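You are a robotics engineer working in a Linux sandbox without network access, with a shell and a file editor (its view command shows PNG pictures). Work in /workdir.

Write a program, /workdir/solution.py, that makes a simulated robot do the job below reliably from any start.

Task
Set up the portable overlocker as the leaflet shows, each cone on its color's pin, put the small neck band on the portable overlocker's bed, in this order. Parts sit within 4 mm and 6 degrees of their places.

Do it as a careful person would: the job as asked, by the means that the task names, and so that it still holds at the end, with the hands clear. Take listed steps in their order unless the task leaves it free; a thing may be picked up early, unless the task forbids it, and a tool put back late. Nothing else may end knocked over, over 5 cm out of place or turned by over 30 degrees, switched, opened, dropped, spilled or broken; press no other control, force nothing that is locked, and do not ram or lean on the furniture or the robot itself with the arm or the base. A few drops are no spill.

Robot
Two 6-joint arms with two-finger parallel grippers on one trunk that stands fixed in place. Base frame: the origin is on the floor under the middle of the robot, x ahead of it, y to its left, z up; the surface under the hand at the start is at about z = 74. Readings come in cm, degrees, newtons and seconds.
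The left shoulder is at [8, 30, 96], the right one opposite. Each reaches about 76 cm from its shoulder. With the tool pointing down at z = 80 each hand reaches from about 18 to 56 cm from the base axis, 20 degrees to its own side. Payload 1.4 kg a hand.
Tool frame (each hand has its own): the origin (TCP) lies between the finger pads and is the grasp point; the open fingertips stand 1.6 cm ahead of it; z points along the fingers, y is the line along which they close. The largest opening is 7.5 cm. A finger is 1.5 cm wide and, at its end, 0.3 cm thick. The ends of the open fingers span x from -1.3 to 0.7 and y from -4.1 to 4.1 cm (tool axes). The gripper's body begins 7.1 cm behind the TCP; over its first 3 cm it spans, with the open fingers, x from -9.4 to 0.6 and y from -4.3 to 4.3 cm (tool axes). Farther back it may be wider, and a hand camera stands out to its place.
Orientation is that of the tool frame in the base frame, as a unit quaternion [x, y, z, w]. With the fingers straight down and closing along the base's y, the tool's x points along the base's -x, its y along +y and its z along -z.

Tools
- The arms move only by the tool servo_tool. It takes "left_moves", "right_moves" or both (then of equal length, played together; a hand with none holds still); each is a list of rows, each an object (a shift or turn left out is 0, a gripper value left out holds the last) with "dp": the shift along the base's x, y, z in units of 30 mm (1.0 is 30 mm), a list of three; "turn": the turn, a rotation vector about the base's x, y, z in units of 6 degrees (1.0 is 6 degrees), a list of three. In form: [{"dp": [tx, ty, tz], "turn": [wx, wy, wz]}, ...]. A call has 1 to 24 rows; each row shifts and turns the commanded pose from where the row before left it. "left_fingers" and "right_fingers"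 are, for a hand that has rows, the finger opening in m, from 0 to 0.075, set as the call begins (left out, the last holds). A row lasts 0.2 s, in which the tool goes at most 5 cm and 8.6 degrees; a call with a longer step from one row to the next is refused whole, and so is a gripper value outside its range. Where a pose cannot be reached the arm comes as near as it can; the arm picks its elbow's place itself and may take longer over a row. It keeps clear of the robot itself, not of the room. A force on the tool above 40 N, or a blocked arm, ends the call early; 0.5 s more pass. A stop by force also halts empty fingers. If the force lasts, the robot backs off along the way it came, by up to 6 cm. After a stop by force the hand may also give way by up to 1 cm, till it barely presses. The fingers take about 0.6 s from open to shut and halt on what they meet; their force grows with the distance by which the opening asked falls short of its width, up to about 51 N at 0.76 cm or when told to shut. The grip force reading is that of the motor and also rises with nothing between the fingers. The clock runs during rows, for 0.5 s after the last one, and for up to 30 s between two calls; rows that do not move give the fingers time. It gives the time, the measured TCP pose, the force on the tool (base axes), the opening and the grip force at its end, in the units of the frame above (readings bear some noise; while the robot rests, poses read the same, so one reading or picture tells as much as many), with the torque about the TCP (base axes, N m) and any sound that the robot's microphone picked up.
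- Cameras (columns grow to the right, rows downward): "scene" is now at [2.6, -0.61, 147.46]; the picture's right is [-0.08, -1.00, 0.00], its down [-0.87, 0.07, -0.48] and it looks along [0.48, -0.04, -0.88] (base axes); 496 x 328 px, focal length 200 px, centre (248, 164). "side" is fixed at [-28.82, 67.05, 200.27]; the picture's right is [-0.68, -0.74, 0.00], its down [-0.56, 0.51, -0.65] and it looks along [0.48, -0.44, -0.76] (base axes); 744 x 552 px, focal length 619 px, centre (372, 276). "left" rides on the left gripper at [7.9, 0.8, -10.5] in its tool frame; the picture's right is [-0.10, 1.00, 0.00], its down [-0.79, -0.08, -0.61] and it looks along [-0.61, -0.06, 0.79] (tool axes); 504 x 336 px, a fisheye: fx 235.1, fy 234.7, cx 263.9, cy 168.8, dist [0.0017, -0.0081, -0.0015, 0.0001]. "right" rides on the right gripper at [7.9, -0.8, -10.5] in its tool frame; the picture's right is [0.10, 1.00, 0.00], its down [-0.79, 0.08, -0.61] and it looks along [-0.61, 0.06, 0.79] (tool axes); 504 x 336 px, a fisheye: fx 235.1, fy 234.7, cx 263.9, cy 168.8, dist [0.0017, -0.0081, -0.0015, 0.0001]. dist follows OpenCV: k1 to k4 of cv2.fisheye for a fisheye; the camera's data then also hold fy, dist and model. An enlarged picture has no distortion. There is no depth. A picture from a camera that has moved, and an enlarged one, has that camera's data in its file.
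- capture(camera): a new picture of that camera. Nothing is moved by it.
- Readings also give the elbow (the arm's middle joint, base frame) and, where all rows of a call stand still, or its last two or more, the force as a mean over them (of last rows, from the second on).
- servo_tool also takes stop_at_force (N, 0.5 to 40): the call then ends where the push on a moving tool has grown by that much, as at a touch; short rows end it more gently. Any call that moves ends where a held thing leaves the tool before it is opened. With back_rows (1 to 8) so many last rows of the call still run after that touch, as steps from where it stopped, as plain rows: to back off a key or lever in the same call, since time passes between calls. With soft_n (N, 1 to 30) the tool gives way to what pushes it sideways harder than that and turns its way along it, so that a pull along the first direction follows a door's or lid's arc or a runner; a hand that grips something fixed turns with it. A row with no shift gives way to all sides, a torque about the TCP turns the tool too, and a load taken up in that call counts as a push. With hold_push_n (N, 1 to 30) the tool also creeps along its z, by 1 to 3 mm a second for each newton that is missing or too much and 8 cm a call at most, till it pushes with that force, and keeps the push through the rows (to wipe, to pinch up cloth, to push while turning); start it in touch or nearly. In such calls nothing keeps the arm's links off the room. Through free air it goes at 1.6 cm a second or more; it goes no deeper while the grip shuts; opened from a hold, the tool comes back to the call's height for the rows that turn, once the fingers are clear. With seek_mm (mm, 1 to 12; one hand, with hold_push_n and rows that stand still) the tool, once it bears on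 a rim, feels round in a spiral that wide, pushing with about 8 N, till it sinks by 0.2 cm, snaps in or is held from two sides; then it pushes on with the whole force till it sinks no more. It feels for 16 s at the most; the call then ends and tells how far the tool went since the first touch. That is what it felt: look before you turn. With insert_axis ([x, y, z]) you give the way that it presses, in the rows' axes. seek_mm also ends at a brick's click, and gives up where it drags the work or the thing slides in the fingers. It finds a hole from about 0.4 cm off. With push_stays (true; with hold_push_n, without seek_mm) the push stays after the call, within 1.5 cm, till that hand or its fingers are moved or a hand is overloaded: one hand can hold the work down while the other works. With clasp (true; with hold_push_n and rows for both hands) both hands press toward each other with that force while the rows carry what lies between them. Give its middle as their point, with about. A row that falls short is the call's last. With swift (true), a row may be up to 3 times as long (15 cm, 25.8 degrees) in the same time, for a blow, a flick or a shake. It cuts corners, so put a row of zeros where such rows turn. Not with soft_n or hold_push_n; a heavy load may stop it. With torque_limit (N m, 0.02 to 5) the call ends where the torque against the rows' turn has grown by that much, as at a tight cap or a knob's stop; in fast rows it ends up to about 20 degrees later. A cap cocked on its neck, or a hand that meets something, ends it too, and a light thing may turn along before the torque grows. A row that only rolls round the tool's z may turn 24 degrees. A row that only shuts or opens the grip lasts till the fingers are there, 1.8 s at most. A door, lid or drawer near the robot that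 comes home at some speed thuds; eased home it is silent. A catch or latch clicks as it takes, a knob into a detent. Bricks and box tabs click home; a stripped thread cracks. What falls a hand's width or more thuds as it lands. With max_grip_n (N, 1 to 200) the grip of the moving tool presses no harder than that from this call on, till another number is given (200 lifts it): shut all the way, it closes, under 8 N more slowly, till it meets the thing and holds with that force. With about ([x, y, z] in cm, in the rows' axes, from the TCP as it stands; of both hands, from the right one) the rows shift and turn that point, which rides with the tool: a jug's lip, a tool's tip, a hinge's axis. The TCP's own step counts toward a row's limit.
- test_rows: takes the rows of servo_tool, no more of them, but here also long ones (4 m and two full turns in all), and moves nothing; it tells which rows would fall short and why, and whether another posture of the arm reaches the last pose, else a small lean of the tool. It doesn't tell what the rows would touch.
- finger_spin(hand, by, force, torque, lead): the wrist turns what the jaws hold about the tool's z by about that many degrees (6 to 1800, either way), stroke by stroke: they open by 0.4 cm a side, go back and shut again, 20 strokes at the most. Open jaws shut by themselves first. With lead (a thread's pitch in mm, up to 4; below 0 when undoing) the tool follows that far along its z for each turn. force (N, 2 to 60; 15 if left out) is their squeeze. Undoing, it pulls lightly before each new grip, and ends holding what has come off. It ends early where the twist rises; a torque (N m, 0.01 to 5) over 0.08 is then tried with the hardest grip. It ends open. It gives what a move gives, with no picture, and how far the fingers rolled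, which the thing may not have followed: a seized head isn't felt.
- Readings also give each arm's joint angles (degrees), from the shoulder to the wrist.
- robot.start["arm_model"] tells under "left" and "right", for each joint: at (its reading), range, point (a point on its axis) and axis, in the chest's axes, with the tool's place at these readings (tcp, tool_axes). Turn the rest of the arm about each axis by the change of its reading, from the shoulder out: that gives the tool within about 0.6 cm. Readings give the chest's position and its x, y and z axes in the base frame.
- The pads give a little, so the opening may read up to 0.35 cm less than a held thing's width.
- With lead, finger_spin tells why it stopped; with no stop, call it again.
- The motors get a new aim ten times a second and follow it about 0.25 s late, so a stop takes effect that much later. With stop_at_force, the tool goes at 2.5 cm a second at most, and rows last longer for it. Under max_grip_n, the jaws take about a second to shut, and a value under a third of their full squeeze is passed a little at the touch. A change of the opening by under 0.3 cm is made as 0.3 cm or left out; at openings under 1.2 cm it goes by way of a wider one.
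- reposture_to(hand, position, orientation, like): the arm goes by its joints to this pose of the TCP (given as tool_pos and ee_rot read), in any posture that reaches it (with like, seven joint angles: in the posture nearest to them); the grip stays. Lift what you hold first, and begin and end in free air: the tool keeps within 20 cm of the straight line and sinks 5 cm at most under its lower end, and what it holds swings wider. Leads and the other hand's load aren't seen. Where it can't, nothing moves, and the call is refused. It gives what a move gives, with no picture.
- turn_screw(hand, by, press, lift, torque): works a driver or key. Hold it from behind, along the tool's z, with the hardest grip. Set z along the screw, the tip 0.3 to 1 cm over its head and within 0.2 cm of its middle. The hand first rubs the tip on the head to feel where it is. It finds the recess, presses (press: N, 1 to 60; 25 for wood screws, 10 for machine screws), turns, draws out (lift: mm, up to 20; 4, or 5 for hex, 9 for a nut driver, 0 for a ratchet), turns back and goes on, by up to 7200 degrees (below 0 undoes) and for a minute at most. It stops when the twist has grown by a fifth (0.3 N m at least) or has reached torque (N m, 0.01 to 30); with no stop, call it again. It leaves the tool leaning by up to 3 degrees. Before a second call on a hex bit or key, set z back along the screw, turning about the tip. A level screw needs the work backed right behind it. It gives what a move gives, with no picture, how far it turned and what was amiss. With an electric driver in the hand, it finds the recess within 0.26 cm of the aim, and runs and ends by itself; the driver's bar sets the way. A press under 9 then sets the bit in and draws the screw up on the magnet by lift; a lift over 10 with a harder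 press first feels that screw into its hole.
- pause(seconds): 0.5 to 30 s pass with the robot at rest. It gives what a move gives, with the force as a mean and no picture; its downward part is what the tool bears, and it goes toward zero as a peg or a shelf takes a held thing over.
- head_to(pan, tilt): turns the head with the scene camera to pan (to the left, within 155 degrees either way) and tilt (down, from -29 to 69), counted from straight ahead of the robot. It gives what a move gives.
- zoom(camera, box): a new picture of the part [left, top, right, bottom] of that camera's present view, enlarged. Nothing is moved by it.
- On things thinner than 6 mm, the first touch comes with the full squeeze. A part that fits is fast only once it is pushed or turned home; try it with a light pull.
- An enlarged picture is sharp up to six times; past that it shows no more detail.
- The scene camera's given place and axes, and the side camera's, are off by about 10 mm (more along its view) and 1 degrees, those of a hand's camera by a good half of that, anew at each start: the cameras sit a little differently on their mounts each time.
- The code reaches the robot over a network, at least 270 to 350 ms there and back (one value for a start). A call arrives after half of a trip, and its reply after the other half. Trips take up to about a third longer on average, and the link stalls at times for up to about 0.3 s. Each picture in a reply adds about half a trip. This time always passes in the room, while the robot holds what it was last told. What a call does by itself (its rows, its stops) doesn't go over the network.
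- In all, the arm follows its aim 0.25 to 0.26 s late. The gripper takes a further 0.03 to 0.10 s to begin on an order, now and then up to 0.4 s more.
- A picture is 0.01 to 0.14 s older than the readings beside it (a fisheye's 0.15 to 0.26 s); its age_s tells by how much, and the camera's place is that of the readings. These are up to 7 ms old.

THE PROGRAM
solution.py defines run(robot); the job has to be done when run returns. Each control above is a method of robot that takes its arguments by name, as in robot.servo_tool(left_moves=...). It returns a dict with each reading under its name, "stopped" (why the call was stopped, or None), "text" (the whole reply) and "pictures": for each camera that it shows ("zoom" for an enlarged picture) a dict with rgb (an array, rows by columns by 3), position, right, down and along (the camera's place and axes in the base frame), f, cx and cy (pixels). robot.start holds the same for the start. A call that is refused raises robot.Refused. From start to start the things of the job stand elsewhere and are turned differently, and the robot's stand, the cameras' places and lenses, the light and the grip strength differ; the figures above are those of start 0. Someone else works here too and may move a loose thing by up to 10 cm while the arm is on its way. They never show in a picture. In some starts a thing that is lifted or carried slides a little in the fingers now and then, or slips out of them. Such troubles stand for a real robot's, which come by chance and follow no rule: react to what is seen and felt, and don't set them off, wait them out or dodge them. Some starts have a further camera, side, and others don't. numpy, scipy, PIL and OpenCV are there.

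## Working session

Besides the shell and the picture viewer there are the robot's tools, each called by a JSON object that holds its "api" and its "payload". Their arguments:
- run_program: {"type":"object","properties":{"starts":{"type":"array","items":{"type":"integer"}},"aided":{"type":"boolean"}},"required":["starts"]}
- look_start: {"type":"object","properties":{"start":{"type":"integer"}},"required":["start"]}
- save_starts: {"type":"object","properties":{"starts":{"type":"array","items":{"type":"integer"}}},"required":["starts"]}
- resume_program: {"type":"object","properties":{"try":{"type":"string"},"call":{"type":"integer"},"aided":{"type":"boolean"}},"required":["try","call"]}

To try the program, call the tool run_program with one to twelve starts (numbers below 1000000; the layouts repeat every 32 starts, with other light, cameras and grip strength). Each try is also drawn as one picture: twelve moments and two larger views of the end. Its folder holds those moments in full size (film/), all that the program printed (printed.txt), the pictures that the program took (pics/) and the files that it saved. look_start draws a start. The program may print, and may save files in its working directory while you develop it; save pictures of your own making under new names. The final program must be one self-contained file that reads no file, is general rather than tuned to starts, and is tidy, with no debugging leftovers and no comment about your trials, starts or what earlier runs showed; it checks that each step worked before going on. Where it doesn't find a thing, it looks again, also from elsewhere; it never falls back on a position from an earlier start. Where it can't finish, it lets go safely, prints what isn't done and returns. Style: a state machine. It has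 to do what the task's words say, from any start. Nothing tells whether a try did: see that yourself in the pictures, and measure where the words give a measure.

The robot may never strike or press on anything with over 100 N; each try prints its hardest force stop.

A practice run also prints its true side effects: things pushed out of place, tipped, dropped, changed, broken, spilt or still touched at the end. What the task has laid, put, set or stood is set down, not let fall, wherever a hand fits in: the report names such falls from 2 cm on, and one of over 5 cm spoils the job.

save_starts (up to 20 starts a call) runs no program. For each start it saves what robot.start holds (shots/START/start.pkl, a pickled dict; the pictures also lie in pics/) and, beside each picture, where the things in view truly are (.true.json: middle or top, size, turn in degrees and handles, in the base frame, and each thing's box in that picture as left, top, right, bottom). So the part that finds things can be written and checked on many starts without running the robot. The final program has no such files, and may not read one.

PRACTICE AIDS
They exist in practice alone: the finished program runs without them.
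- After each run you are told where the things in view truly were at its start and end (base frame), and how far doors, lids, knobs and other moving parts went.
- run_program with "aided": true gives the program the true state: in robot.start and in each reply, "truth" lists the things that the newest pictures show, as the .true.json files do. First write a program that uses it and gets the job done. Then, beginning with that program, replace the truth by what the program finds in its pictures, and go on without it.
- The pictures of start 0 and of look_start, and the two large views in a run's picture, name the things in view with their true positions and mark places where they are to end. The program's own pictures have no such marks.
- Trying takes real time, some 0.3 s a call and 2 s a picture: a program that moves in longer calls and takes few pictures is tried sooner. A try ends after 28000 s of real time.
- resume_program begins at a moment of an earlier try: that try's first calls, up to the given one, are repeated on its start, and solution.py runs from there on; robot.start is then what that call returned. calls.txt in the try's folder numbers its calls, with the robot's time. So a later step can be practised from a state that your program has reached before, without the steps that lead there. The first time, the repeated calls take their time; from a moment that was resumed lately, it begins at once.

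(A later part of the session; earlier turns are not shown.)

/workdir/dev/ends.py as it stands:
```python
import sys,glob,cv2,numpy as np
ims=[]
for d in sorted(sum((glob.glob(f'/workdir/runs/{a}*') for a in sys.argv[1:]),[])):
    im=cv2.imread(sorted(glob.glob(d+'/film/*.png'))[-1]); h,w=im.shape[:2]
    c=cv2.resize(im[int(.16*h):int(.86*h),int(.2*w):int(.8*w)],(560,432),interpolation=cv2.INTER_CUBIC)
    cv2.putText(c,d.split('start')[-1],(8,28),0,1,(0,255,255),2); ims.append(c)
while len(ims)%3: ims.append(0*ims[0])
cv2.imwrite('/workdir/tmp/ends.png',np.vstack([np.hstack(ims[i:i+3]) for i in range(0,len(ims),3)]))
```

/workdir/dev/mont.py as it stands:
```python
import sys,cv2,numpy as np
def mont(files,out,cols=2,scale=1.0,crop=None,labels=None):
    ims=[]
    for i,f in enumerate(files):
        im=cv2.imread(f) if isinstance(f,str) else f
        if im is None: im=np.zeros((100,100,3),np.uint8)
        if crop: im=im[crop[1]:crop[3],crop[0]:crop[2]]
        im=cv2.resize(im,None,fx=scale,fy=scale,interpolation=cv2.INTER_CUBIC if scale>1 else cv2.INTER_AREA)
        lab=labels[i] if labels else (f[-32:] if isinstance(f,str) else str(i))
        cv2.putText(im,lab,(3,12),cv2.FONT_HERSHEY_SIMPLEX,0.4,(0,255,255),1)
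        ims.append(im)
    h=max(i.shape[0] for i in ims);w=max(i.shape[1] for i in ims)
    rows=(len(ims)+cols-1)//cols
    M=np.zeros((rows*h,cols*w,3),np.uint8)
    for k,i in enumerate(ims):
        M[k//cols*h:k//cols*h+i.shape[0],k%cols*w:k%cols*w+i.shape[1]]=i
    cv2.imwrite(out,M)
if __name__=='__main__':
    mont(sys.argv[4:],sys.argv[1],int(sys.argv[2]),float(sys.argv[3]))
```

View /workdir/tmp/m.png

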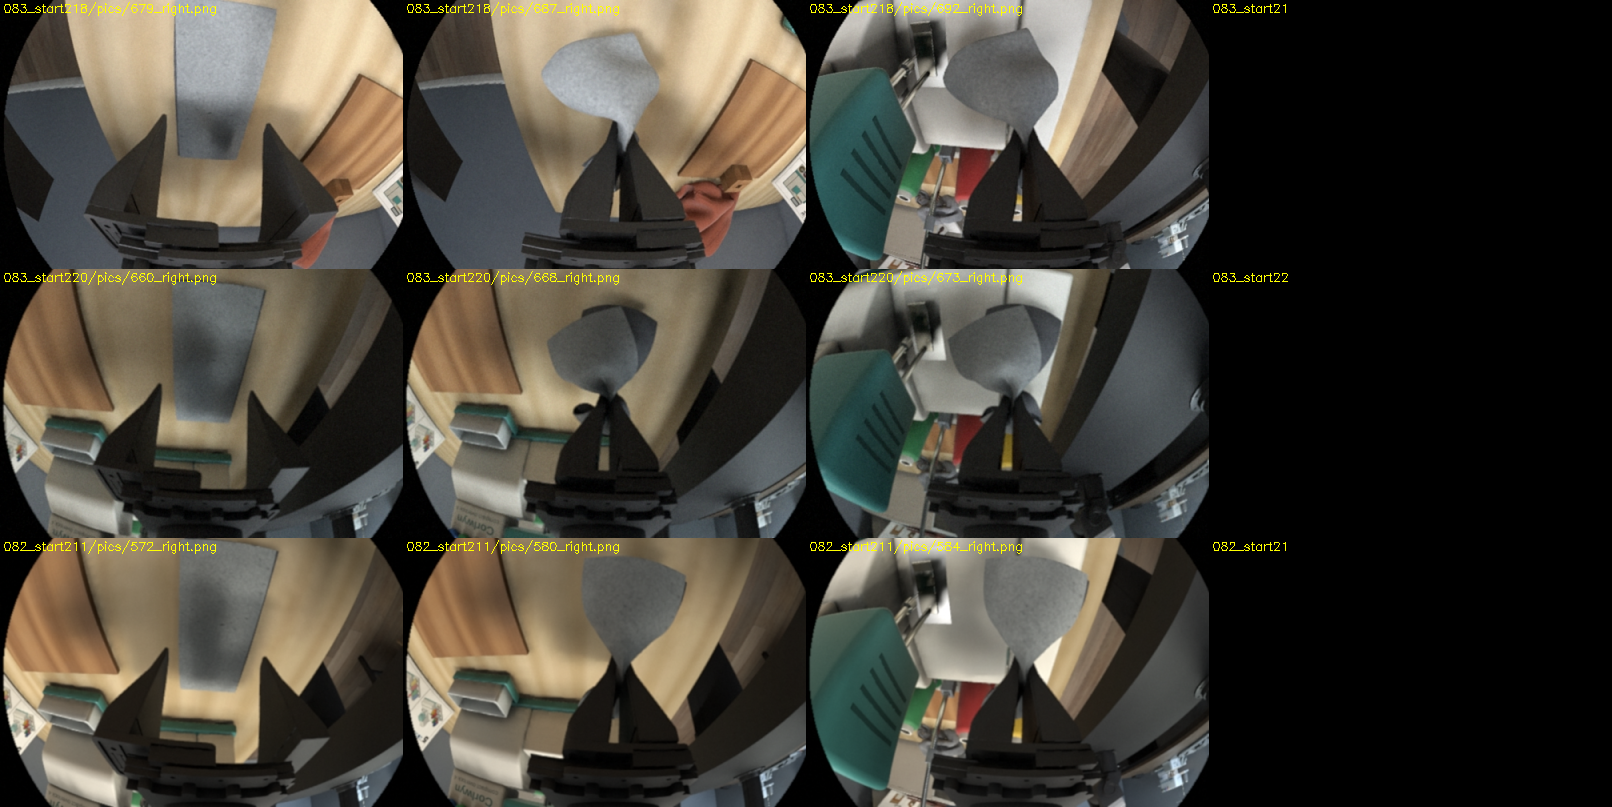

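{"api": "run_program", "payload": {"starts": [222,223,224,225,226,227]}}

```text
start 222: the program ran to its end; ended at 1126 s after 664 calls; force stops 0; side effects: none; picture: runs/084_start222/film.png
truly, at the start (base frame, cm): cone holder middle [27.5, 32.8, 76.5], turned 90.0 degrees; thread cone middle [51.1, 31.2, 80.4], turned -120.0 degrees; cone holder middle [27.5, 24.2, 76.5], turned 90.0 degrees; thread cone middle [42.5, 33.0, 80.4], turned 90.0 degrees; cone holder middle [34.1, 41.9, 75.7], turned -151.0 degrees; thread cone middle [60.0, 34.7, 79.6], turned -59.0 degrees; cone holder middle [34.5, 24.2, 76.5], turned 90.0 degrees; thread cone middle [42.5, 24.0, 80.4], turned 90.0 degrees; thread tree middle [51.5, -42.3, 89.0], turned 1.0 degrees; bed extension middle [51.2, -27.3, 78.4], turned -89.0 degrees; trim catcher middle [51.3, -35.5, 76.8], turned 1.0 degrees; small neck band middle [31.5, -29.3, 74.2], its own corners [[28.0, -37.2, 74.1], [34.6, -37.3, 74.1], [34.9, -37.2, 74.2], [28.3, -37.2, 74.3]], 55% lying open; portable overlocker's bed top [31.7, -3.3, 83.5], turned 0.0 degrees; cone board middle [40.0, 28.5, 75.1], turned -90.0 degrees; fittings board middle [51.3, -34.5, 76.0], turned -89.0 degrees; grey cardigan middle [54.5, 50.9, 76.8], its own corners (two of the hem, then the upper outer ends) [[55.3, 58.3, 74.3], [61.5, 43.0, 74.3], [54.4, 45.4, 74.5], [48.8, 51.1, 74.2]], the middle of its top edge [60.3, 53.6, 74.2], 16% lying open
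truly, at the end (base frame, cm): cone holder middle [37.5, 13.6, 79.2], turned 28.0 degrees; thread cone middle [30.7, 13.7, 83.5], turned -156.0 degrees; cone holder middle [30.6, 13.7, 79.2], turned 99.0 degrees; thread cone middle [37.7, 13.5, 83.5], turned 49.0 degrees; cone holder middle [48.0, 13.7, 79.2], turned -173.0 degrees; thread cone middle [48.1, 13.6, 83.5], turned -86.0 degrees; cone holder middle [55.0, 13.7, 79.2], turned 79.0 degrees; thread cone middle [55.1, 13.5, 83.5], turned 80.0 degrees; thread tree middle [42.7, 13.6, 91.7], turned 0.0 degrees; bed extension middle [29.5, -3.2, 79.8], turned 0.0 degrees; trim catcher middle [52.4, -16.2, 77.2], turned 0.0 degrees; small neck band middle [33.2, -4.1, 84.2], its own corners [[29.2, -11.4, 83.6], [35.8, -12.0, 83.6], [36.5, -11.7, 83.8], [29.9, -11.3, 83.8]], 53% lying open; portable overlocker's bed top [31.7, -3.3, 83.5], turned 0.0 degrees
all done

start 223: the program ran to its end; ended at 1034 s after 584 calls; force stops 0; side effects: none; picture: runs/084_start223/film.png
truly, at the start (base frame, cm): cone holder middle [32.6, 28.0, 76.5], turned 90.0 degrees; thread cone middle [60.1, 19.0, 80.4], turned -146.0 degrees; cone holder middle [32.6, 19.4, 76.5], turned 90.0 degrees; thread cone middle [49.2, 30.3, 80.4], turned 104.0 degrees; cone holder middle [39.6, 28.0, 76.5], turned 90.0 degrees; thread cone middle [56.6, 28.1, 80.4], turned 90.0 degrees; cone holder middle [39.6, 19.4, 76.5], turned 90.0 degrees; thread cone middle [47.6, 19.1, 80.4], turned 90.0 degrees; thread tree middle [56.4, -47.2, 89.0], turned -5.0 degrees; bed extension middle [58.7, -32.6, 78.4], turned -95.0 degrees; trim catcher middle [56.9, -40.5, 76.8], turned -5.0 degrees; small neck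 band middle [36.5, -34.3, 74.2], its own corners [[33.0, -42.2, 74.1], [39.6, -42.3, 74.1], [39.9, -42.2, 74.2], [33.3, -42.2, 74.3]], 55% lying open; portable overlocker's bed top [36.7, -8.3, 83.5], turned 0.0 degrees; cone board middle [45.1, 23.6, 75.1], turned -90.0 degrees; grey cardigan middle [59.5, 45.9, 76.8], its own corners (two of the hem, then the upper outer ends) [[60.3, 53.3, 74.3], [66.5, 38.0, 74.3], [59.4, 40.4, 74.5], [53.8, 46.1, 74.2]], the middle of its top edge [65.3, 48.6, 74.2], 16% lying open; orange shorts middle [57.5, -59.5, 78.2], its own corners (two of the hem, then the upper outer ends) [[52.7, -56.7, 74.1], [56.1, -65.1, 74.1], [61.3, -61.9, 74.4], [61.2, -57.0, 74.1]], the middle of its top edge [64.9, -57.5, 74.2], 19% lying open
truly, at the end (base frame, cm): cone holder middle [42.6, 8.7, 79.2], turned 75.0 degrees; thread cone middle [35.7, 8.6, 83.5], turned -177.0 degrees; cone holder middle [35.6, 8.7, 79.2], turned 89.0 degrees; thread cone middle [42.6, 8.6, 83.5], turned 70.0 degrees; cone holder middle [53.0, 8.7, 79.2], turned 70.0 degrees; thread cone middle [53.0, 8.5, 83.5], turned 59.0 degrees; cone holder middle [60.0, 8.7, 79.2], turned 89.0 degrees; thread cone middle [60.2, 8.5, 83.5], turned 89.0 degrees; thread tree middle [47.8, 8.4, 91.7], turned 0.0 degrees; bed extension middle [34.7, -8.3, 79.8], turned 0.0 degrees; trim catcher middle [57.4, -21.2, 77.2], turned 0.0 degrees; small neck band middle [34.6, -8.4, 84.0], its own corners [[37.1, -0.6, 83.6], [30.6, -1.2, 83.3], [29.9, -1.6, 83.2], [36.2, -0.1, 83.8]], 53% lying open; portable overlocker's bed top [36.7, -8.3, 83.5], turned 0.0 degrees
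all done

start 224: the program ran to its end; ended at 1201 s after 707 calls; force stops 0; side effects: none; picture: runs/084_start224/film.png
truly, at the start (base frame, cm): cone holder middle [27.5, 32.8, 76.5], turned 90.0 degrees; thread cone middle [51.5, 24.0, 80.4], turned 90.0 degrees; cone holder middle [27.5, 24.2, 76.5], turned 90.0 degrees; thread cone middle [42.5, 33.0, 80.4], turned 90.0 degrees; cone holder middle [25.2, 41.8, 75.7], turned 60.0 degrees; thread cone middle [56.0, 32.2, 80.4], turned -167.0 degrees; cone holder middle [34.5, 24.2, 76.5], turned 90.0 degrees; thread cone middle [42.5, 24.0, 80.4], turned 90.0 degrees; thread tree middle [52.1, -41.1, 89.0], turned 4.0 degrees; bed extension middle [51.0, -26.2, 78.4], turned -86.0 degrees; trim catcher middle [51.6, -34.4, 76.8], turned 4.0 degrees; small neck band middle [31.5, -29.3, 74.2], its own corners [[28.0, -37.2, 74.1], [34.6, -37.3, 74.1], [34.9, -37.2, 74.2], [28.3, -37.2, 74.3]], 55% lying open; portable overlocker's bed top [31.7, -3.3, 83.5], turned 0.0 degrees; cone board middle [40.0, 28.5, 75.1], turned -90.0 degrees; fittings board middle [51.5, -33.4, 76.0], turned -86.0 degrees; grey cardigan middle [54.5, 50.9, 76.8], its own corners (two of the hem, then the upper outer ends) [[55.3, 58.3, 74.3], [61.5, 43.0, 74.3], [54.4, 45.4, 74.5], [48.8, 51.1, 74.2]], the middle of its top edge [60.3, 53.6, 74.2], 16% lying open
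truly, at the end (base frame, cm): cone holder middle [48.0, 13.7, 79.2], turned 35.0 degrees; thread cone middle [30.6, 13.6, 83.5], turned 64.0 degrees; cone holder middle [37.6, 13.7, 79.2], turned 110.0 degrees; thread cone middle [37.7, 13.6, 83.5], turned 65.0 degrees; cone holder middle [30.6, 13.7, 79.2], turned 21.0 degrees; thread cone middle [48.0, 13.6, 83.5], turned 172.0 degrees; cone holder middle [54.9, 13.7, 79.2], turned 81.0 degrees; thread cone middle [55.1, 13.5, 83.5], turned 74.0 degrees; thread tree middle [42.6, 13.7, 91.7], turned 0.0 degrees; bed extension middle [29.5, -3.3, 79.8], turned 0.0 degrees; trim catcher middle [52.4, -16.1, 77.2], turned 0.0 degrees; small neck band middle [31.6, -4.1, 84.4], its own corners [[27.6, -11.4, 83.6], [33.2, -10.1, 83.6], [34.2, -11.4, 83.8], [27.6, -11.5, 83.8]], 48% lying open; portable overlocker's bed top [31.7, -3.3, 83.5], turned 0.0 degrees
all done

start 225: the program ran to its end; ended at 1028 s after 582 calls; force stops 0; side effects: none; picture: runs/084_start225/film.png
truly, at the start (base frame, cm): cone holder middle [22.5, 17.8, 76.5], turned 90.0 degrees; thread cone middle [47.0, 13.3, 80.4], turned -133.0 degrees; cone holder middle [22.5, 9.2, 76.5], turned 90.0 degrees; thread cone middle [37.5, 18.0, 80.4], turned 90.0 degrees; cone holder middle [20.5, 26.1, 75.7], turned -107.0 degrees; thread cone middle [57.5, 16.9, 79.6], turned 151.0 degrees; cone holder middle [29.5, 9.2, 76.5], turned 90.0 degrees; thread cone middle [37.5, 9.0, 80.4], turned 90.0 degrees; thread tree middle [49.3, -55.2, 89.0], turned 0.0 degrees; bed extension middle [49.3, -40.2, 78.4], turned -90.0 degrees; trim catcher middle [49.3, -48.4, 76.8], turned 0.0 degrees; small neck band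 middle [26.5, -44.3, 74.2], its own corners [[23.0, -52.2, 74.1], [29.6, -52.3, 74.1], [29.9, -52.2, 74.2], [23.3, -52.2, 74.3]], 55% lying open; portable overlocker's bed top [26.7, -18.3, 83.5], turned 0.0 degrees; grey cardigan middle [49.5, 35.9, 76.8], its own corners (two of the hem, then the upper outer ends) [[50.3, 43.3, 74.3], [56.5, 28.0, 74.3], [49.4, 30.4, 74.5], [43.8, 36.1, 74.2]], the middle of its top edge [55.3, 38.6, 74.2], 16% lying open; fittings board middle [49.3, -47.4, 76.0], turned -90.0 degrees; cone board middle [35.0, 13.5, 75.1], turned -90.0 degrees
truly, at the end (base frame, cm): cone holder middle [32.5, -1.3, 79.2], turned 119.0 degrees; thread cone middle [25.7, -1.4, 83.5], turned -176.0 degrees; cone holder middle [43.0, -1.3, 79.2], turned -170.0 degrees; thread cone middle [32.5, -1.3, 83.5], turned 60.0 degrees; cone holder middle [25.5, -1.4, 79.2], turned -66.0 degrees; thread cone middle [43.1, -1.5, 83.5], turned 122.0 degrees; cone holder middle [50.0, -1.3, 79.2], turned 3.0 degrees; thread cone middle [50.2, -1.3, 83.5], turned 70.0 degrees; thread tree middle [37.8, -1.3, 91.7], turned 0.0 degrees; bed extension middle [24.6, -18.2, 79.8], turned 0.0 degrees; trim catcher middle [47.5, -31.2, 77.2], turned -180.0 degrees; small neck band middle [24.9, -18.5, 84.2], its own corners [[27.3, -10.6, 83.6], [20.9, -11.8, 83.4], [21.4, -11.1, 83.6], [27.7, -10.5, 83.7]], 50% lying open; portable overlocker's bed top [26.7, -18.3, 83.5], turned 0.0 degrees
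all done

start 226: the program ran to its end; ended at 1048 s after 616 calls; force stops 0; side effects: none; picture: runs/084_start226/film.png
truly, at the start (base frame, cm): cone holder middle [27.3, 33.0, 76.5], turned 89.0 degrees; thread cone middle [59.0, 32.9, 79.6], turned -93.0 degrees; cone holder middle [27.2, 24.4, 76.5], turned 89.0 degrees; thread cone middle [42.3, 33.0, 80.4], turned 89.0 degrees; cone holder middle [29.0, 41.8, 75.7], turned -55.0 degrees; thread cone middle [59.5, 24.5, 79.6], turned 59.0 degrees; cone holder middle [34.2, 24.3, 76.5], turned 89.0 degrees; thread cone middle [42.2, 24.0, 80.4], turned 89.0 degrees; thread tree middle [50.9, -40.9, 89.0], turned -2.0 degrees; bed extension middle [51.3, -25.9, 78.4], turned -92.0 degrees; trim catcher middle [51.1, -34.1, 76.8], turned -2.0 degrees; small neck band middle [31.5, -29.3, 74.2], its own corners [[28.0, -37.2, 74.1], [34.6, -37.3, 74.1], [34.9, -37.2, 74.2], [28.3, -37.2, 74.3]], 55% lying open; portable overlocker's bed top [31.7, -3.3, 83.5], turned 0.0 degrees; cone board middle [39.8, 28.5, 75.1], turned -91.0 degrees; fittings board middle [51.1, -33.1, 76.0], turned -92.0 degrees; grey cardigan middle [54.5, 50.9, 76.8], its own corners (two of the hem, then the upper outer ends) [[55.3, 58.3, 74.3], [61.5, 43.0, 74.3], [54.4, 45.4, 74.5], [48.8, 51.1, 74.2]], the middle of its top edge [60.3, 53.6, 74.2], 16% lying open
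truly, at the end (base frame, cm): cone holder middle [30.6, 13.7, 79.2], turned 69.0 degrees; thread cone middle [30.6, 13.7, 83.5], turned -127.0 degrees; cone holder middle [37.6, 13.7, 79.2], turned 101.0 degrees; thread cone middle [37.6, 13.5, 83.5], turned 65.0 degrees; cone holder middle [48.0, 13.7, 79.2], turned -98.0 degrees; thread cone middle [48.1, 13.5, 83.5], turned 41.0 degrees; cone holder middle [55.0, 13.7, 79.2], turned 82.0 degrees; thread cone middle [55.0, 13.6, 83.5], turned 76.0 degrees; thread tree middle [42.7, 13.8, 91.7], turned 0.0 degrees; bed extension middle [29.7, -3.3, 79.8], turned 0.0 degrees; trim catcher middle [52.4, -16.2, 77.2], turned 180.0 degrees; small neck band middle [30.1, -4.2, 84.0], its own corners [[27.0, -12.1, 83.6], [33.6, -11.9, 83.6], [33.0, -12.1, 83.8], [26.4, -11.9, 83.7]], 56% lying open; portable overlocker's bed top [31.7, -3.3, 83.5], turned 0.0 degrees
setback: the cone holder is not where it was
all done

start 227: the program ran to its end; ended at 1146 s after 640 calls; force stops 0; side effects: none; picture: runs/084_start227/film.png
truly, at the start (base frame, cm): cone holder middle [32.5, 27.8, 76.5], turned 90.0 degrees; thread cone middle [56.5, 19.0, 80.4], turned 90.0 degrees; cone holder middle [32.5, 19.2, 76.5], turned 90.0 degrees; thread cone middle [47.5, 28.0, 80.4], turned 90.0 degrees; cone holder middle [30.5, 36.6, 75.7], turned 58.0 degrees; thread cone middle [64.8, 18.4, 79.6], turned 161.0 degrees; cone holder middle [39.5, 19.2, 76.5], turned 90.0 degrees; thread cone middle [47.5, 19.0, 80.4], turned 90.0 degrees; thread tree middle [58.9, -46.6, 89.0], turned 9.0 degrees; bed extension middle [56.5, -31.9, 78.4], turned -81.0 degrees; trim catcher middle [57.8,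 -40.0, 76.8], turned 9.0 degrees; small neck band middle [36.5, -34.3, 74.2], its own corners [[33.0, -42.2, 74.1], [39.6, -42.3, 74.1], [39.9, -42.2, 74.2], [33.3, -42.2, 74.3]], 55% lying open; portable overlocker's bed top [36.7, -8.3, 83.5], turned 0.0 degrees; cone board middle [45.0, 23.5, 75.1], turned -90.0 degrees; fittings board middle [57.7, -39.0, 76.0], turned -81.0 degrees; grey cardigan middle [59.5, 45.9, 76.8], its own corners (two of the hem, then the upper outer ends) [[60.3, 53.3, 74.3], [66.5, 38.0, 74.3], [59.4, 40.4, 74.5], [53.8, 46.1, 74.2]], the middle of its top edge [65.3, 48.6, 74.2], 16% lying open
truly, at the end (base frame, cm): cone holder middle [52.9, 8.7, 79.2], turned 69.0 degrees; thread cone middle [35.7, 8.5, 83.5], turned 70.0 degrees; cone holder middle [42.5, 8.7, 79.2], turned 94.0 degrees; thread cone middle [42.6, 8.7, 83.5], turned 59.0 degrees; cone holder middle [35.6, 8.7, 79.2], turned 28.0 degrees; thread cone middle [53.0, 8.5, 83.5], turned 150.0 degrees; cone holder middle [59.9, 8.7, 79.2], turned 99.0 degrees; thread cone middle [60.0, 8.6, 83.5], turned 80.0 degrees; thread tree middle [47.8, 8.7, 91.7], turned -1.0 degrees; bed extension middle [34.6, -8.2, 79.8], turned 0.0 degrees; trim catcher middle [57.4, -21.2, 77.2], turned 0.0 degrees; small neck band middle [35.2, -7.9, 84.2], its own corners [[34.0, 0.4, 83.6], [28.3, -2.5, 82.5], [32.0, -0.8, 83.8], [38.5, 0.0, 83.6]], 64% lying open; portable overlocker's bed top [36.7, -8.3, 83.5], turned 0.0 degrees
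setback: the green cone is not where it was
setback: the green cone is not where it was
setback: the green cone is not where it was
setback: the green cone is not where it was
setback: the green cone is not where it was
all done
```

```bash
cd /workdir; md5sum solution.py; python dev/ends.py 084
```

```text
e096d89716abc956fd81a662884a6dca  solution.py
```

View /workdir/tmp/ends.png

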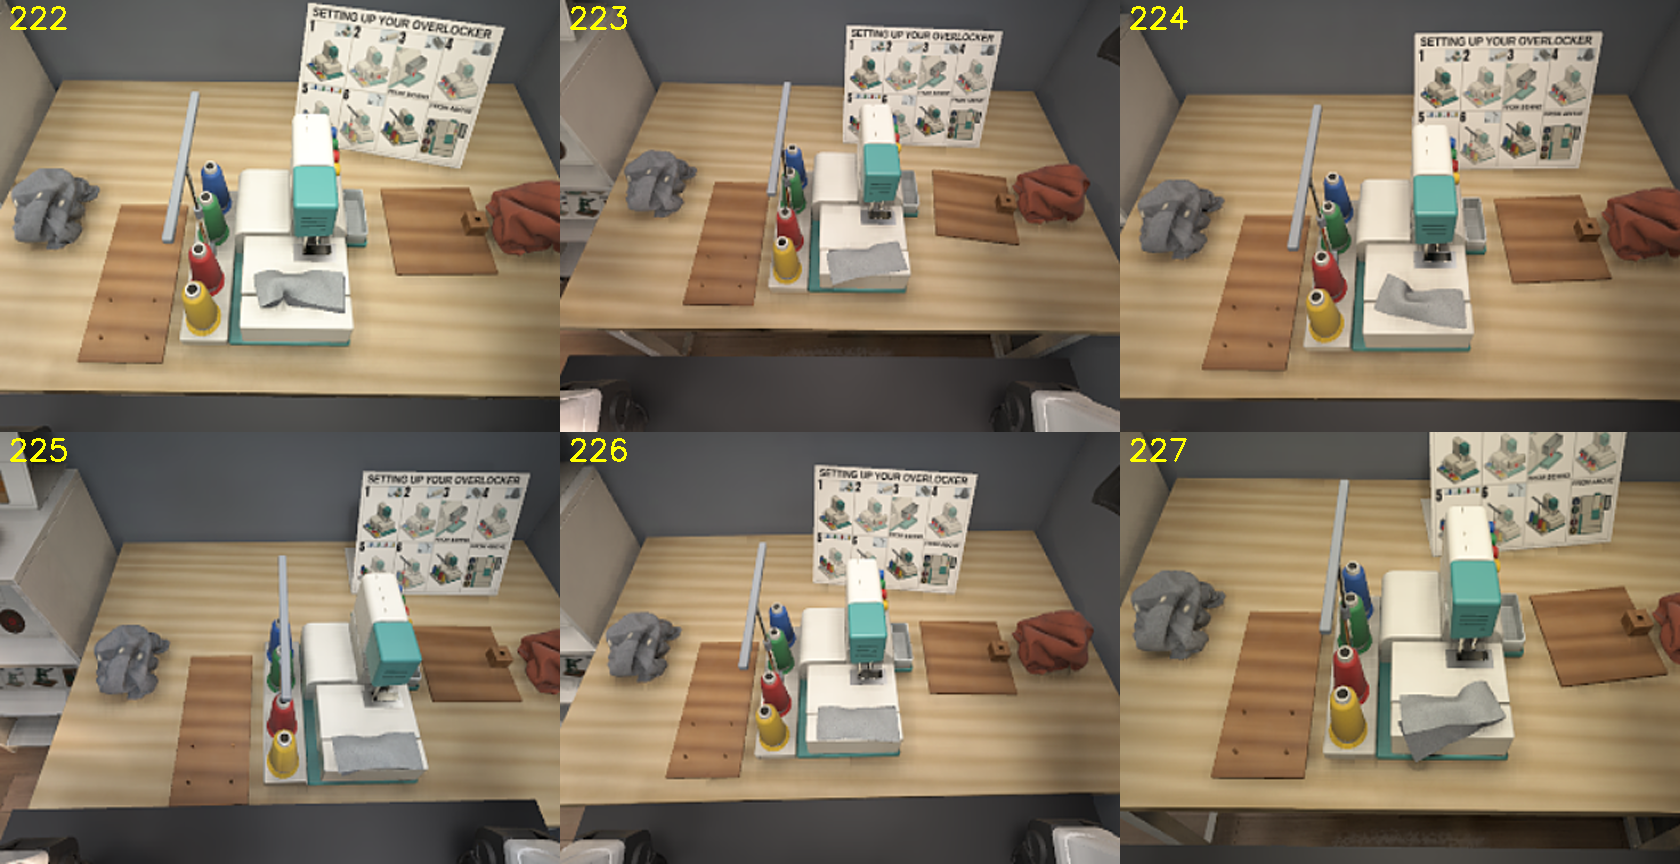

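```bash
cd /workdir/runs/084_start227; python - <<'E'
import glob,os
L=[l.split() for l in open('calls.txt') if l[0].isdigit()]
s=''
for l in L[290:440]:
    s+= {'zoom':'z','capture':f'c{l[0]}','servo_tool':'s','pause':'p'}.get(l[3],l[3])+' '
print(s)
print(' '.join(os.path.basename(p)[:-4] for p in sorted(glob.glob('pics/*left.png')) if 320<int(os.path.basename(p).split('_')[0])<470))
E
```

```text
s s c293 z s c296 z z z z z z s s c305 s s s c309 s s s s s c315 s c317 s s c320 s s s s s s s s c329 z s c332 z z z z z z s s c341 s c343 s s c346 z z z z z z s s c355 s s c358 s s c361 z z z z z z s s c370 s s c373 s s c376 z z z z z z s s c385 p c387 s c389 s s c392 z z z z z z s s c401 s c403 s s c406 z z z z z z s s c415 s s c418 s s s s s c424 s c426 s s s c430 s s s s s s s s c439 z 
321_left 332_left 345_left 349_left 355_left 358_left 361_left 370_left 382_left 384_left 396_left 399_left 411_left 414_left 426_left 428_left 430_left 442_left 444_left 456_left 459_left 465_left 467_left
```

```bash
cd /workdir && md5sum solution.py tmp/solution_082.py && wc -l solution.py && python -c "import ast;ast.parse(open('solution.py').read());print('ok')" && grep -n -i -E "truth|open\(|imwrite|\.save\(|pickle|debug|dbg|start ?[0-9]|trial|TODO" solution.py | head -30
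```

```text
e096d89716abc956fd81a662884a6dca  solution.py
e096d89716abc956fd81a662884a6dca  tmp/solution_082.py
2836 solution.py
ok
2668:        steps = next(todo for stage in self.stages for todo in [[step for step in stage if not step.part]] if todo)
```

```bash
cd /workdir && ls runs | tail -30 && cat runs/084_start227/printed.txt | tail -40
```

```text
076_start202
076_start203
077_start201
078_start201
079_start201
080_start201
081_start204
081_start205
081_start206
081_start207
081_start208
081_start209
082_start210
082_start211
082_start212
082_start213
082_start214
082_start215
083_start216
083_start217
083_start218
083_start219
083_start220
083_start221
084_start222
084_start223
084_start224
084_start225
084_start226
084_start227
setback: the green cone is not where it was
setback: the green cone is not where it was
setback: the green cone is not where it was
setback: the green cone is not where it was
setback: the green cone is not where it was
all done
```

```bash
cd /workdir && ls runs/084_start227/pics | grep png | sed -n '1,400p' | awk -F_ '$1>=335 && $1<=435' | tr '\n' ' '; echo; sed -n '335,435p' runs/084_start227/calls.txt | cut -c1-150 | head -110
```

```text
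336_scene.png 337_zoom.png 338_zoom.png 339_zoom.png 340_zoom.png 341_zoom.png 342_zoom.png 345_left.png 349_left.png 355_left.png 358_left.png 361_left.png 370_left.png 371_zoom.png 373_scene.png 374_zoom.png 375_zoom.png 376_zoom.png 377_zoom.png 378_zoom.png 379_zoom.png 382_left.png 384_left.png 387_scene.png 388_zoom.png 389_zoom.png 390_zoom.png 391_zoom.png 392_zoom.png 393_zoom.png 396_left.png 399_left.png 402_scene.png 403_zoom.png 404_zoom.png 405_zoom.png 406_zoom.png 407_zoom.png 408_zoom.png 411_left.png 414_left.png 417_scene.png 418_zoom.png 419_zoom.png 420_zoom.png 421_zoom.png 422_zoom.png 423_zoom.png 426_left.png 428_left.png 430_left.png 433_scene.png 434_zoom.png 435_zoom.png 
335 608.5 s zoom
336 609.0 s zoom
337 609.5 s zoom
338 610.1 s zoom
339 613.6 s servo_tool
340 618.6 s servo_tool
341 618.9 s capture
342 622.2 s servo_tool
343 622.5 s capture
344 624.7 s servo_tool
345 629.5 s servo_tool
346 629.9 s capture
347 630.4 s zoom
348 630.9 s zoom
349 631.5 s zoom
350 632.0 s zoom
351 632.5 s zoom
352 633.0 s zoom
353 636.7 s servo_tool
354 641.6 s servo_tool
355 641.9 s capture
356 645.1 s servo_tool
357 646.1 s servo_tool
358 646.5 s capture
359 648.7 s servo_tool
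360 653.5 s servo_tool
361 654.0 s capture
362 654.5 s zoom
363 655.0 s zoom
364 655.6 s zoom
365 656.1 s zoom
366 656.6 s zoom
367 657.1 s zoom
368 661.1 s servo_tool
369 666.3 s servo_tool
370 666.7 s capture
371 669.9 s servo_tool
372 670.9 s servo_tool
373 671.3 s capture
374 673.4 s servo_tool
375 678.3 s servo_tool
376 678.7 s capture
377 679.2 s zoom
378 679.8 s zoom
379 680.2 s zoom
380 680.7 s zoom
381 681.2 s zoom
382 681.8 s zoom
383 687.0 s servo_tool
384 691.9 s servo_tool
385 692.2 s capture
386 693.8 s pause
387 694.1 s capture
388 697.4 s servo_tool
389 697.9 s capture
390 700.1 s servo_tool
391 705.0 s servo_tool
392 705.4 s capture
393 705.9 s zoom
394 706.4 s zoom
395 706.9 s zoom
396 707.5 s zoom
397 708.0 s zoom
398 708.5 s zoom
399 713.9 s servo_tool
400 719.0 s servo_tool
401 719.3 s capture
402 722.4 s servo_tool
403 722.8 s capture
404 724.7 s servo_tool
405 729.8 s servo_tool
406 730.2 s capture
407 730.7 s zoom
408 731.3 s zoom
409 731.8 s zoom
410 732.4 s zoom
411 732.9 s zoom
412 733.5 s zoom
413 738.5 s servo_tool
414 743.4 s servo_tool
415 743.7 s capture
416 747.0 s servo_tool
417 748.0 s servo_tool
418 748.4 s capture
419 750.6 s servo_tool
420 751.7 s servo_tool
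421 752.9 s servo_tool
422 755.3 s servo_tool
423 757.0 s servo_tool
424 757.3 s capture
425 762.6 s servo_tool
426 762.9 s capture
427 764.6 s servo_tool
428 765.8 s servo_tool
429 766.9 s servo_tool
430 767.2 s capture
431 768.9 s servo_tool
432 770.0 s servo_tool
433 771.0 s servo_tool
434 775.7 s servo_tool
435 778.5 s servo_tool
```

```bash
cd /workdir && grep -n "#" solution.py | cut -c1-190 | head -150
```

```text
20:# --------------------------------------------------------------------------- poses (cm, degrees)
107:# --------------------------------------------------------------------------- shapes
368:# --------------------------------------------------------------------------- pictures
372:HUES = {  # hue, its half range and the least saturation
497:# --------------------------------------------------------------------------- fitting models to pictures
676:CLEAR_FIT = 0.78  # the share of the outline that leaves no doubt
677:SAMPLE_SPACING = 3.0  # pixels
678:SHEEN = 4.0  # pixels; so far from a cone's edge the thread's gloss may hide its colour
679:EDGE_NOISE = 1.0  # pixels; more than one sample's scatter, since neighbours err together
682:# --------------------------------------------------------------------------- the things of the job
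684:# The overlocker's frame lies on the table under the tree's socket, with x along the row of pins.
763:# --------------------------------------------------------------------------- the arms' build
765:# Joints: azimuth, shoulder, elbow, wrist pitch, wrist yaw, roll.
849:USUAL_SAG = (1.7, 1.8)  # the first two modes, by which the arm gives way to its weight
850:LOCAL_ERROR = np.array([0.1, 0.1, 0.1, 0.16, 0.16, 0.16])  # the last six modes, which hold only near one posture
924:# --------------------------------------------------------------------------- how each thing is taken
926:SHUT = 0.12  # fingers closer than this hold nothing
927:BOX_FALLS = (90 * X, 180 * X, 90 * Y)  # on its side, on its top, on its end
1060:               for yaw in range(60, 121, 10) for tilt in (62, 69, 76, 83, 90)]  # shallow, for a tree that has fallen
1070:# --------------------------------------------------------------------------- planning
1072:FAR = 3.0  # clearance beyond this counts for nothing
1079:        self.side, self.disfavour = side, 0.0  # the extra cost of an arm that has had setbacks with the present part
1297:JOINT_TRAVEL = np.array([0.7, 0.7, 0.6, 0.4, 0.3, 0.2])  # roughly the hand's way in cm per degree
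1299:OVER_TABLE = 27.0  # from this x on, a load is carried well inside the table's front edge
1396:# --------------------------------------------------------------------------- finding things in the scene camera's view
1399:FARTHEST = 79.0  # no hand can take what lies farther ahead
1601:# --------------------------------------------------------------------------- driving the robot
1605:GUARD = 25  # N; a force that the joints' friction does not feign
1606:CREEP = 0.04  # cm a row for each newton of push
1636:        self.exit = None  # the pose to which the hand draws back from close quarters
1795:        self.askew = Pose()  # the scene camera's true pose in its given one
1796:        self.view = None  # its last whole picture
1837:# --------------------------------------------------------------------------- what is known of the bench
1841:SURE = 0.6  # the likeness from which on a sighting is trusted
1904:        self.dead_ends = 0  # searches for a way that have failed in a row
1905:        self.orderly = None  # the impression of the last survey before the step in hand
1906:        self.mistakes = []  # kinds and places of faint sightings that a close look did not bear out
1927:    # ----- moving through free space
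1968:    # ----- the scene camera
2070:    # ----- the hands' cameras
2239:# --------------------------------------------------------------------------- the skills
2242:ALLOWED_LEAN = 1.2  # degrees; the tree's middle is then 3 mm from its place
2243:Witness = Enum('Witness', 'HEAD HAND')  # who looks on from a second side: the scene camera or the other hand's
2569:# --------------------------------------------------------------------------- the job
2583:        self.rise = mouth - drop + 1.8  # so far over where it is let go, the part is clear of its guide
2603:UNREADABLE = (ValueError, IndexError, cv2.error)  # what a picture that shows nothing of use may raise
```

```bash
cd /workdir && grep -n "def find_close" -A60 src/k_skills.py
```

```text
13:    def find_close(self, part, arm, doubt, search):
14-        if self.refit(part, [self.hand_look(arm)], doubt, search) < (0.26 if part.kind.soft else 0.42):
15-            if not part.arm:
16-                self.doubt_place(part)
17-            raise Setback('the %s is not where it was' % part.name)
18-
19-    def approach(self, part, arm, grasp, site):
20-        """Brings the open hand before the part and finds the part from there; tells if it lies as planned."""
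21-        arm.fingers(grasp.opening, max_grip_n=200)
22-        self.go(arm, site.tool.shifted(site.way))
23-        before, tilt = part.pose, 7 if part.kind.round else 1.5
24-        self.find_close(part, arm, spread(0.3, 2) if part.seen_close else spread((0.6, 0.6, 0.4), (tilt, tilt, 3)), True)
25-        as_planned = norm(part.middle - before(part.kind.middle)) < 1.2 and norm(before.twist_to(part.pose)[3:]) < 7
26-        as_planned, part.seen_close = as_planned or part.seen_close, True
27-        return as_planned
28-
29-    def close_in(self, part, arm, hold, way, tight=False):
30-        """Brings the open hand by sight to its hold, a pose in the part's frame."""
31-        arm.exit = arm.tool
32-        if not arm.settle((part.pose @ hold).shifted(0.38 * way)):
33-            raise Setback('the hand did not get to the %s' % part.name)
34-        self.find_close(part, arm, spread(0.2, 1.5), False)
35-        tool = part.pose @ hold
36-        if part.kind.soft:
37-            tool = tool.shifted(0.6 * Z)
38-        elif tight:
39-            tool = self.straddle(arm, tool)
40-        if not arm.settle(tool):
41-            raise Setback('the hand met something at the %s' % part.name)
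42-
43-    @staticmethod
44-    def straddle(arm, tool):
45-        """Gets the fingers round a part that only just fits: one goes down first and pushes it under the gap."""
46-        tip = Pose((0, MAX_OPENING / 2, FINGER_TIP))
47-        for aside, height, roll in ((0.6, 2.4, 11), (0.6, 0.5, 11), (-0.3, 0.5, 11), (-0.6, 0.5, 0)):
48-            station = tool @ tip @ Pose(aside * Y, spin(roll * X)) @ tip.inv()
49-            if arm.glide(station.shifted(height * Z), 0.6, stop_at_force=GUARD)['stopped']:
50-                raise Setback('the %s hand met something' % arm.name)
51-        return tool @ Pose(-0.6 * Y)
52-
53-    def grip(self, part, arm, grasp, hold):
54-        """Shuts the fingers on the part, which is then this arm's load; cloth is gathered along the table."""
55-        if part.kind.soft:
56-            arm.creep(2.5, 3)
57-            arm.send([STILL] * 5, 0, hold_push_n=3, insert_axis=[0, 0, -1], max_grip_n=part.kind.squeeze)
58-            part.pose = (arm.tool @ hold.inv()).shifted(0.5 * Z)
59-        else:
60-            arm.fingers(0, max_grip_n=part.kind.squeeze)
61-        if not grasp.holds(arm.opening):
62-            arm.fingers(grasp.opening)
63-            raise Setback('the grasp missed the %s' % part.name)
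64-        centring = (hold.inv()(part.kind.middle) - arm.tool.local(part.middle))[1] * Y
65-        part.arm, part.grasp, part.grip, part.handled = arm, grasp, (arm.tool.inv() @ part.pose).shifted(centring), True
66-        part.ride()
67-
68-    def release(self, part):
69-        part.arm.fingers(part.grasp.opening)
70-        part.arm = part.grasp = part.grip = None
71-        part.examined = False
72-
73-    def lift(self, part, height):
```

```bash
cd /workdir && P=runs/084_start227/pics; python dev/mont.py tmp/m227.png 4 0.9 $P/345_left.png $P/349_left.png $P/355_left.png $P/358_left.png $P/361_left.png $P/370_left.png $P/382_left.png $P/384_left.png $P/396_left.png $P/399_left.png $P/411_left.png $P/414_left.png $P/426_left.png $P/428_left.png $P/430_left.png && echo done
```

```text
done
```

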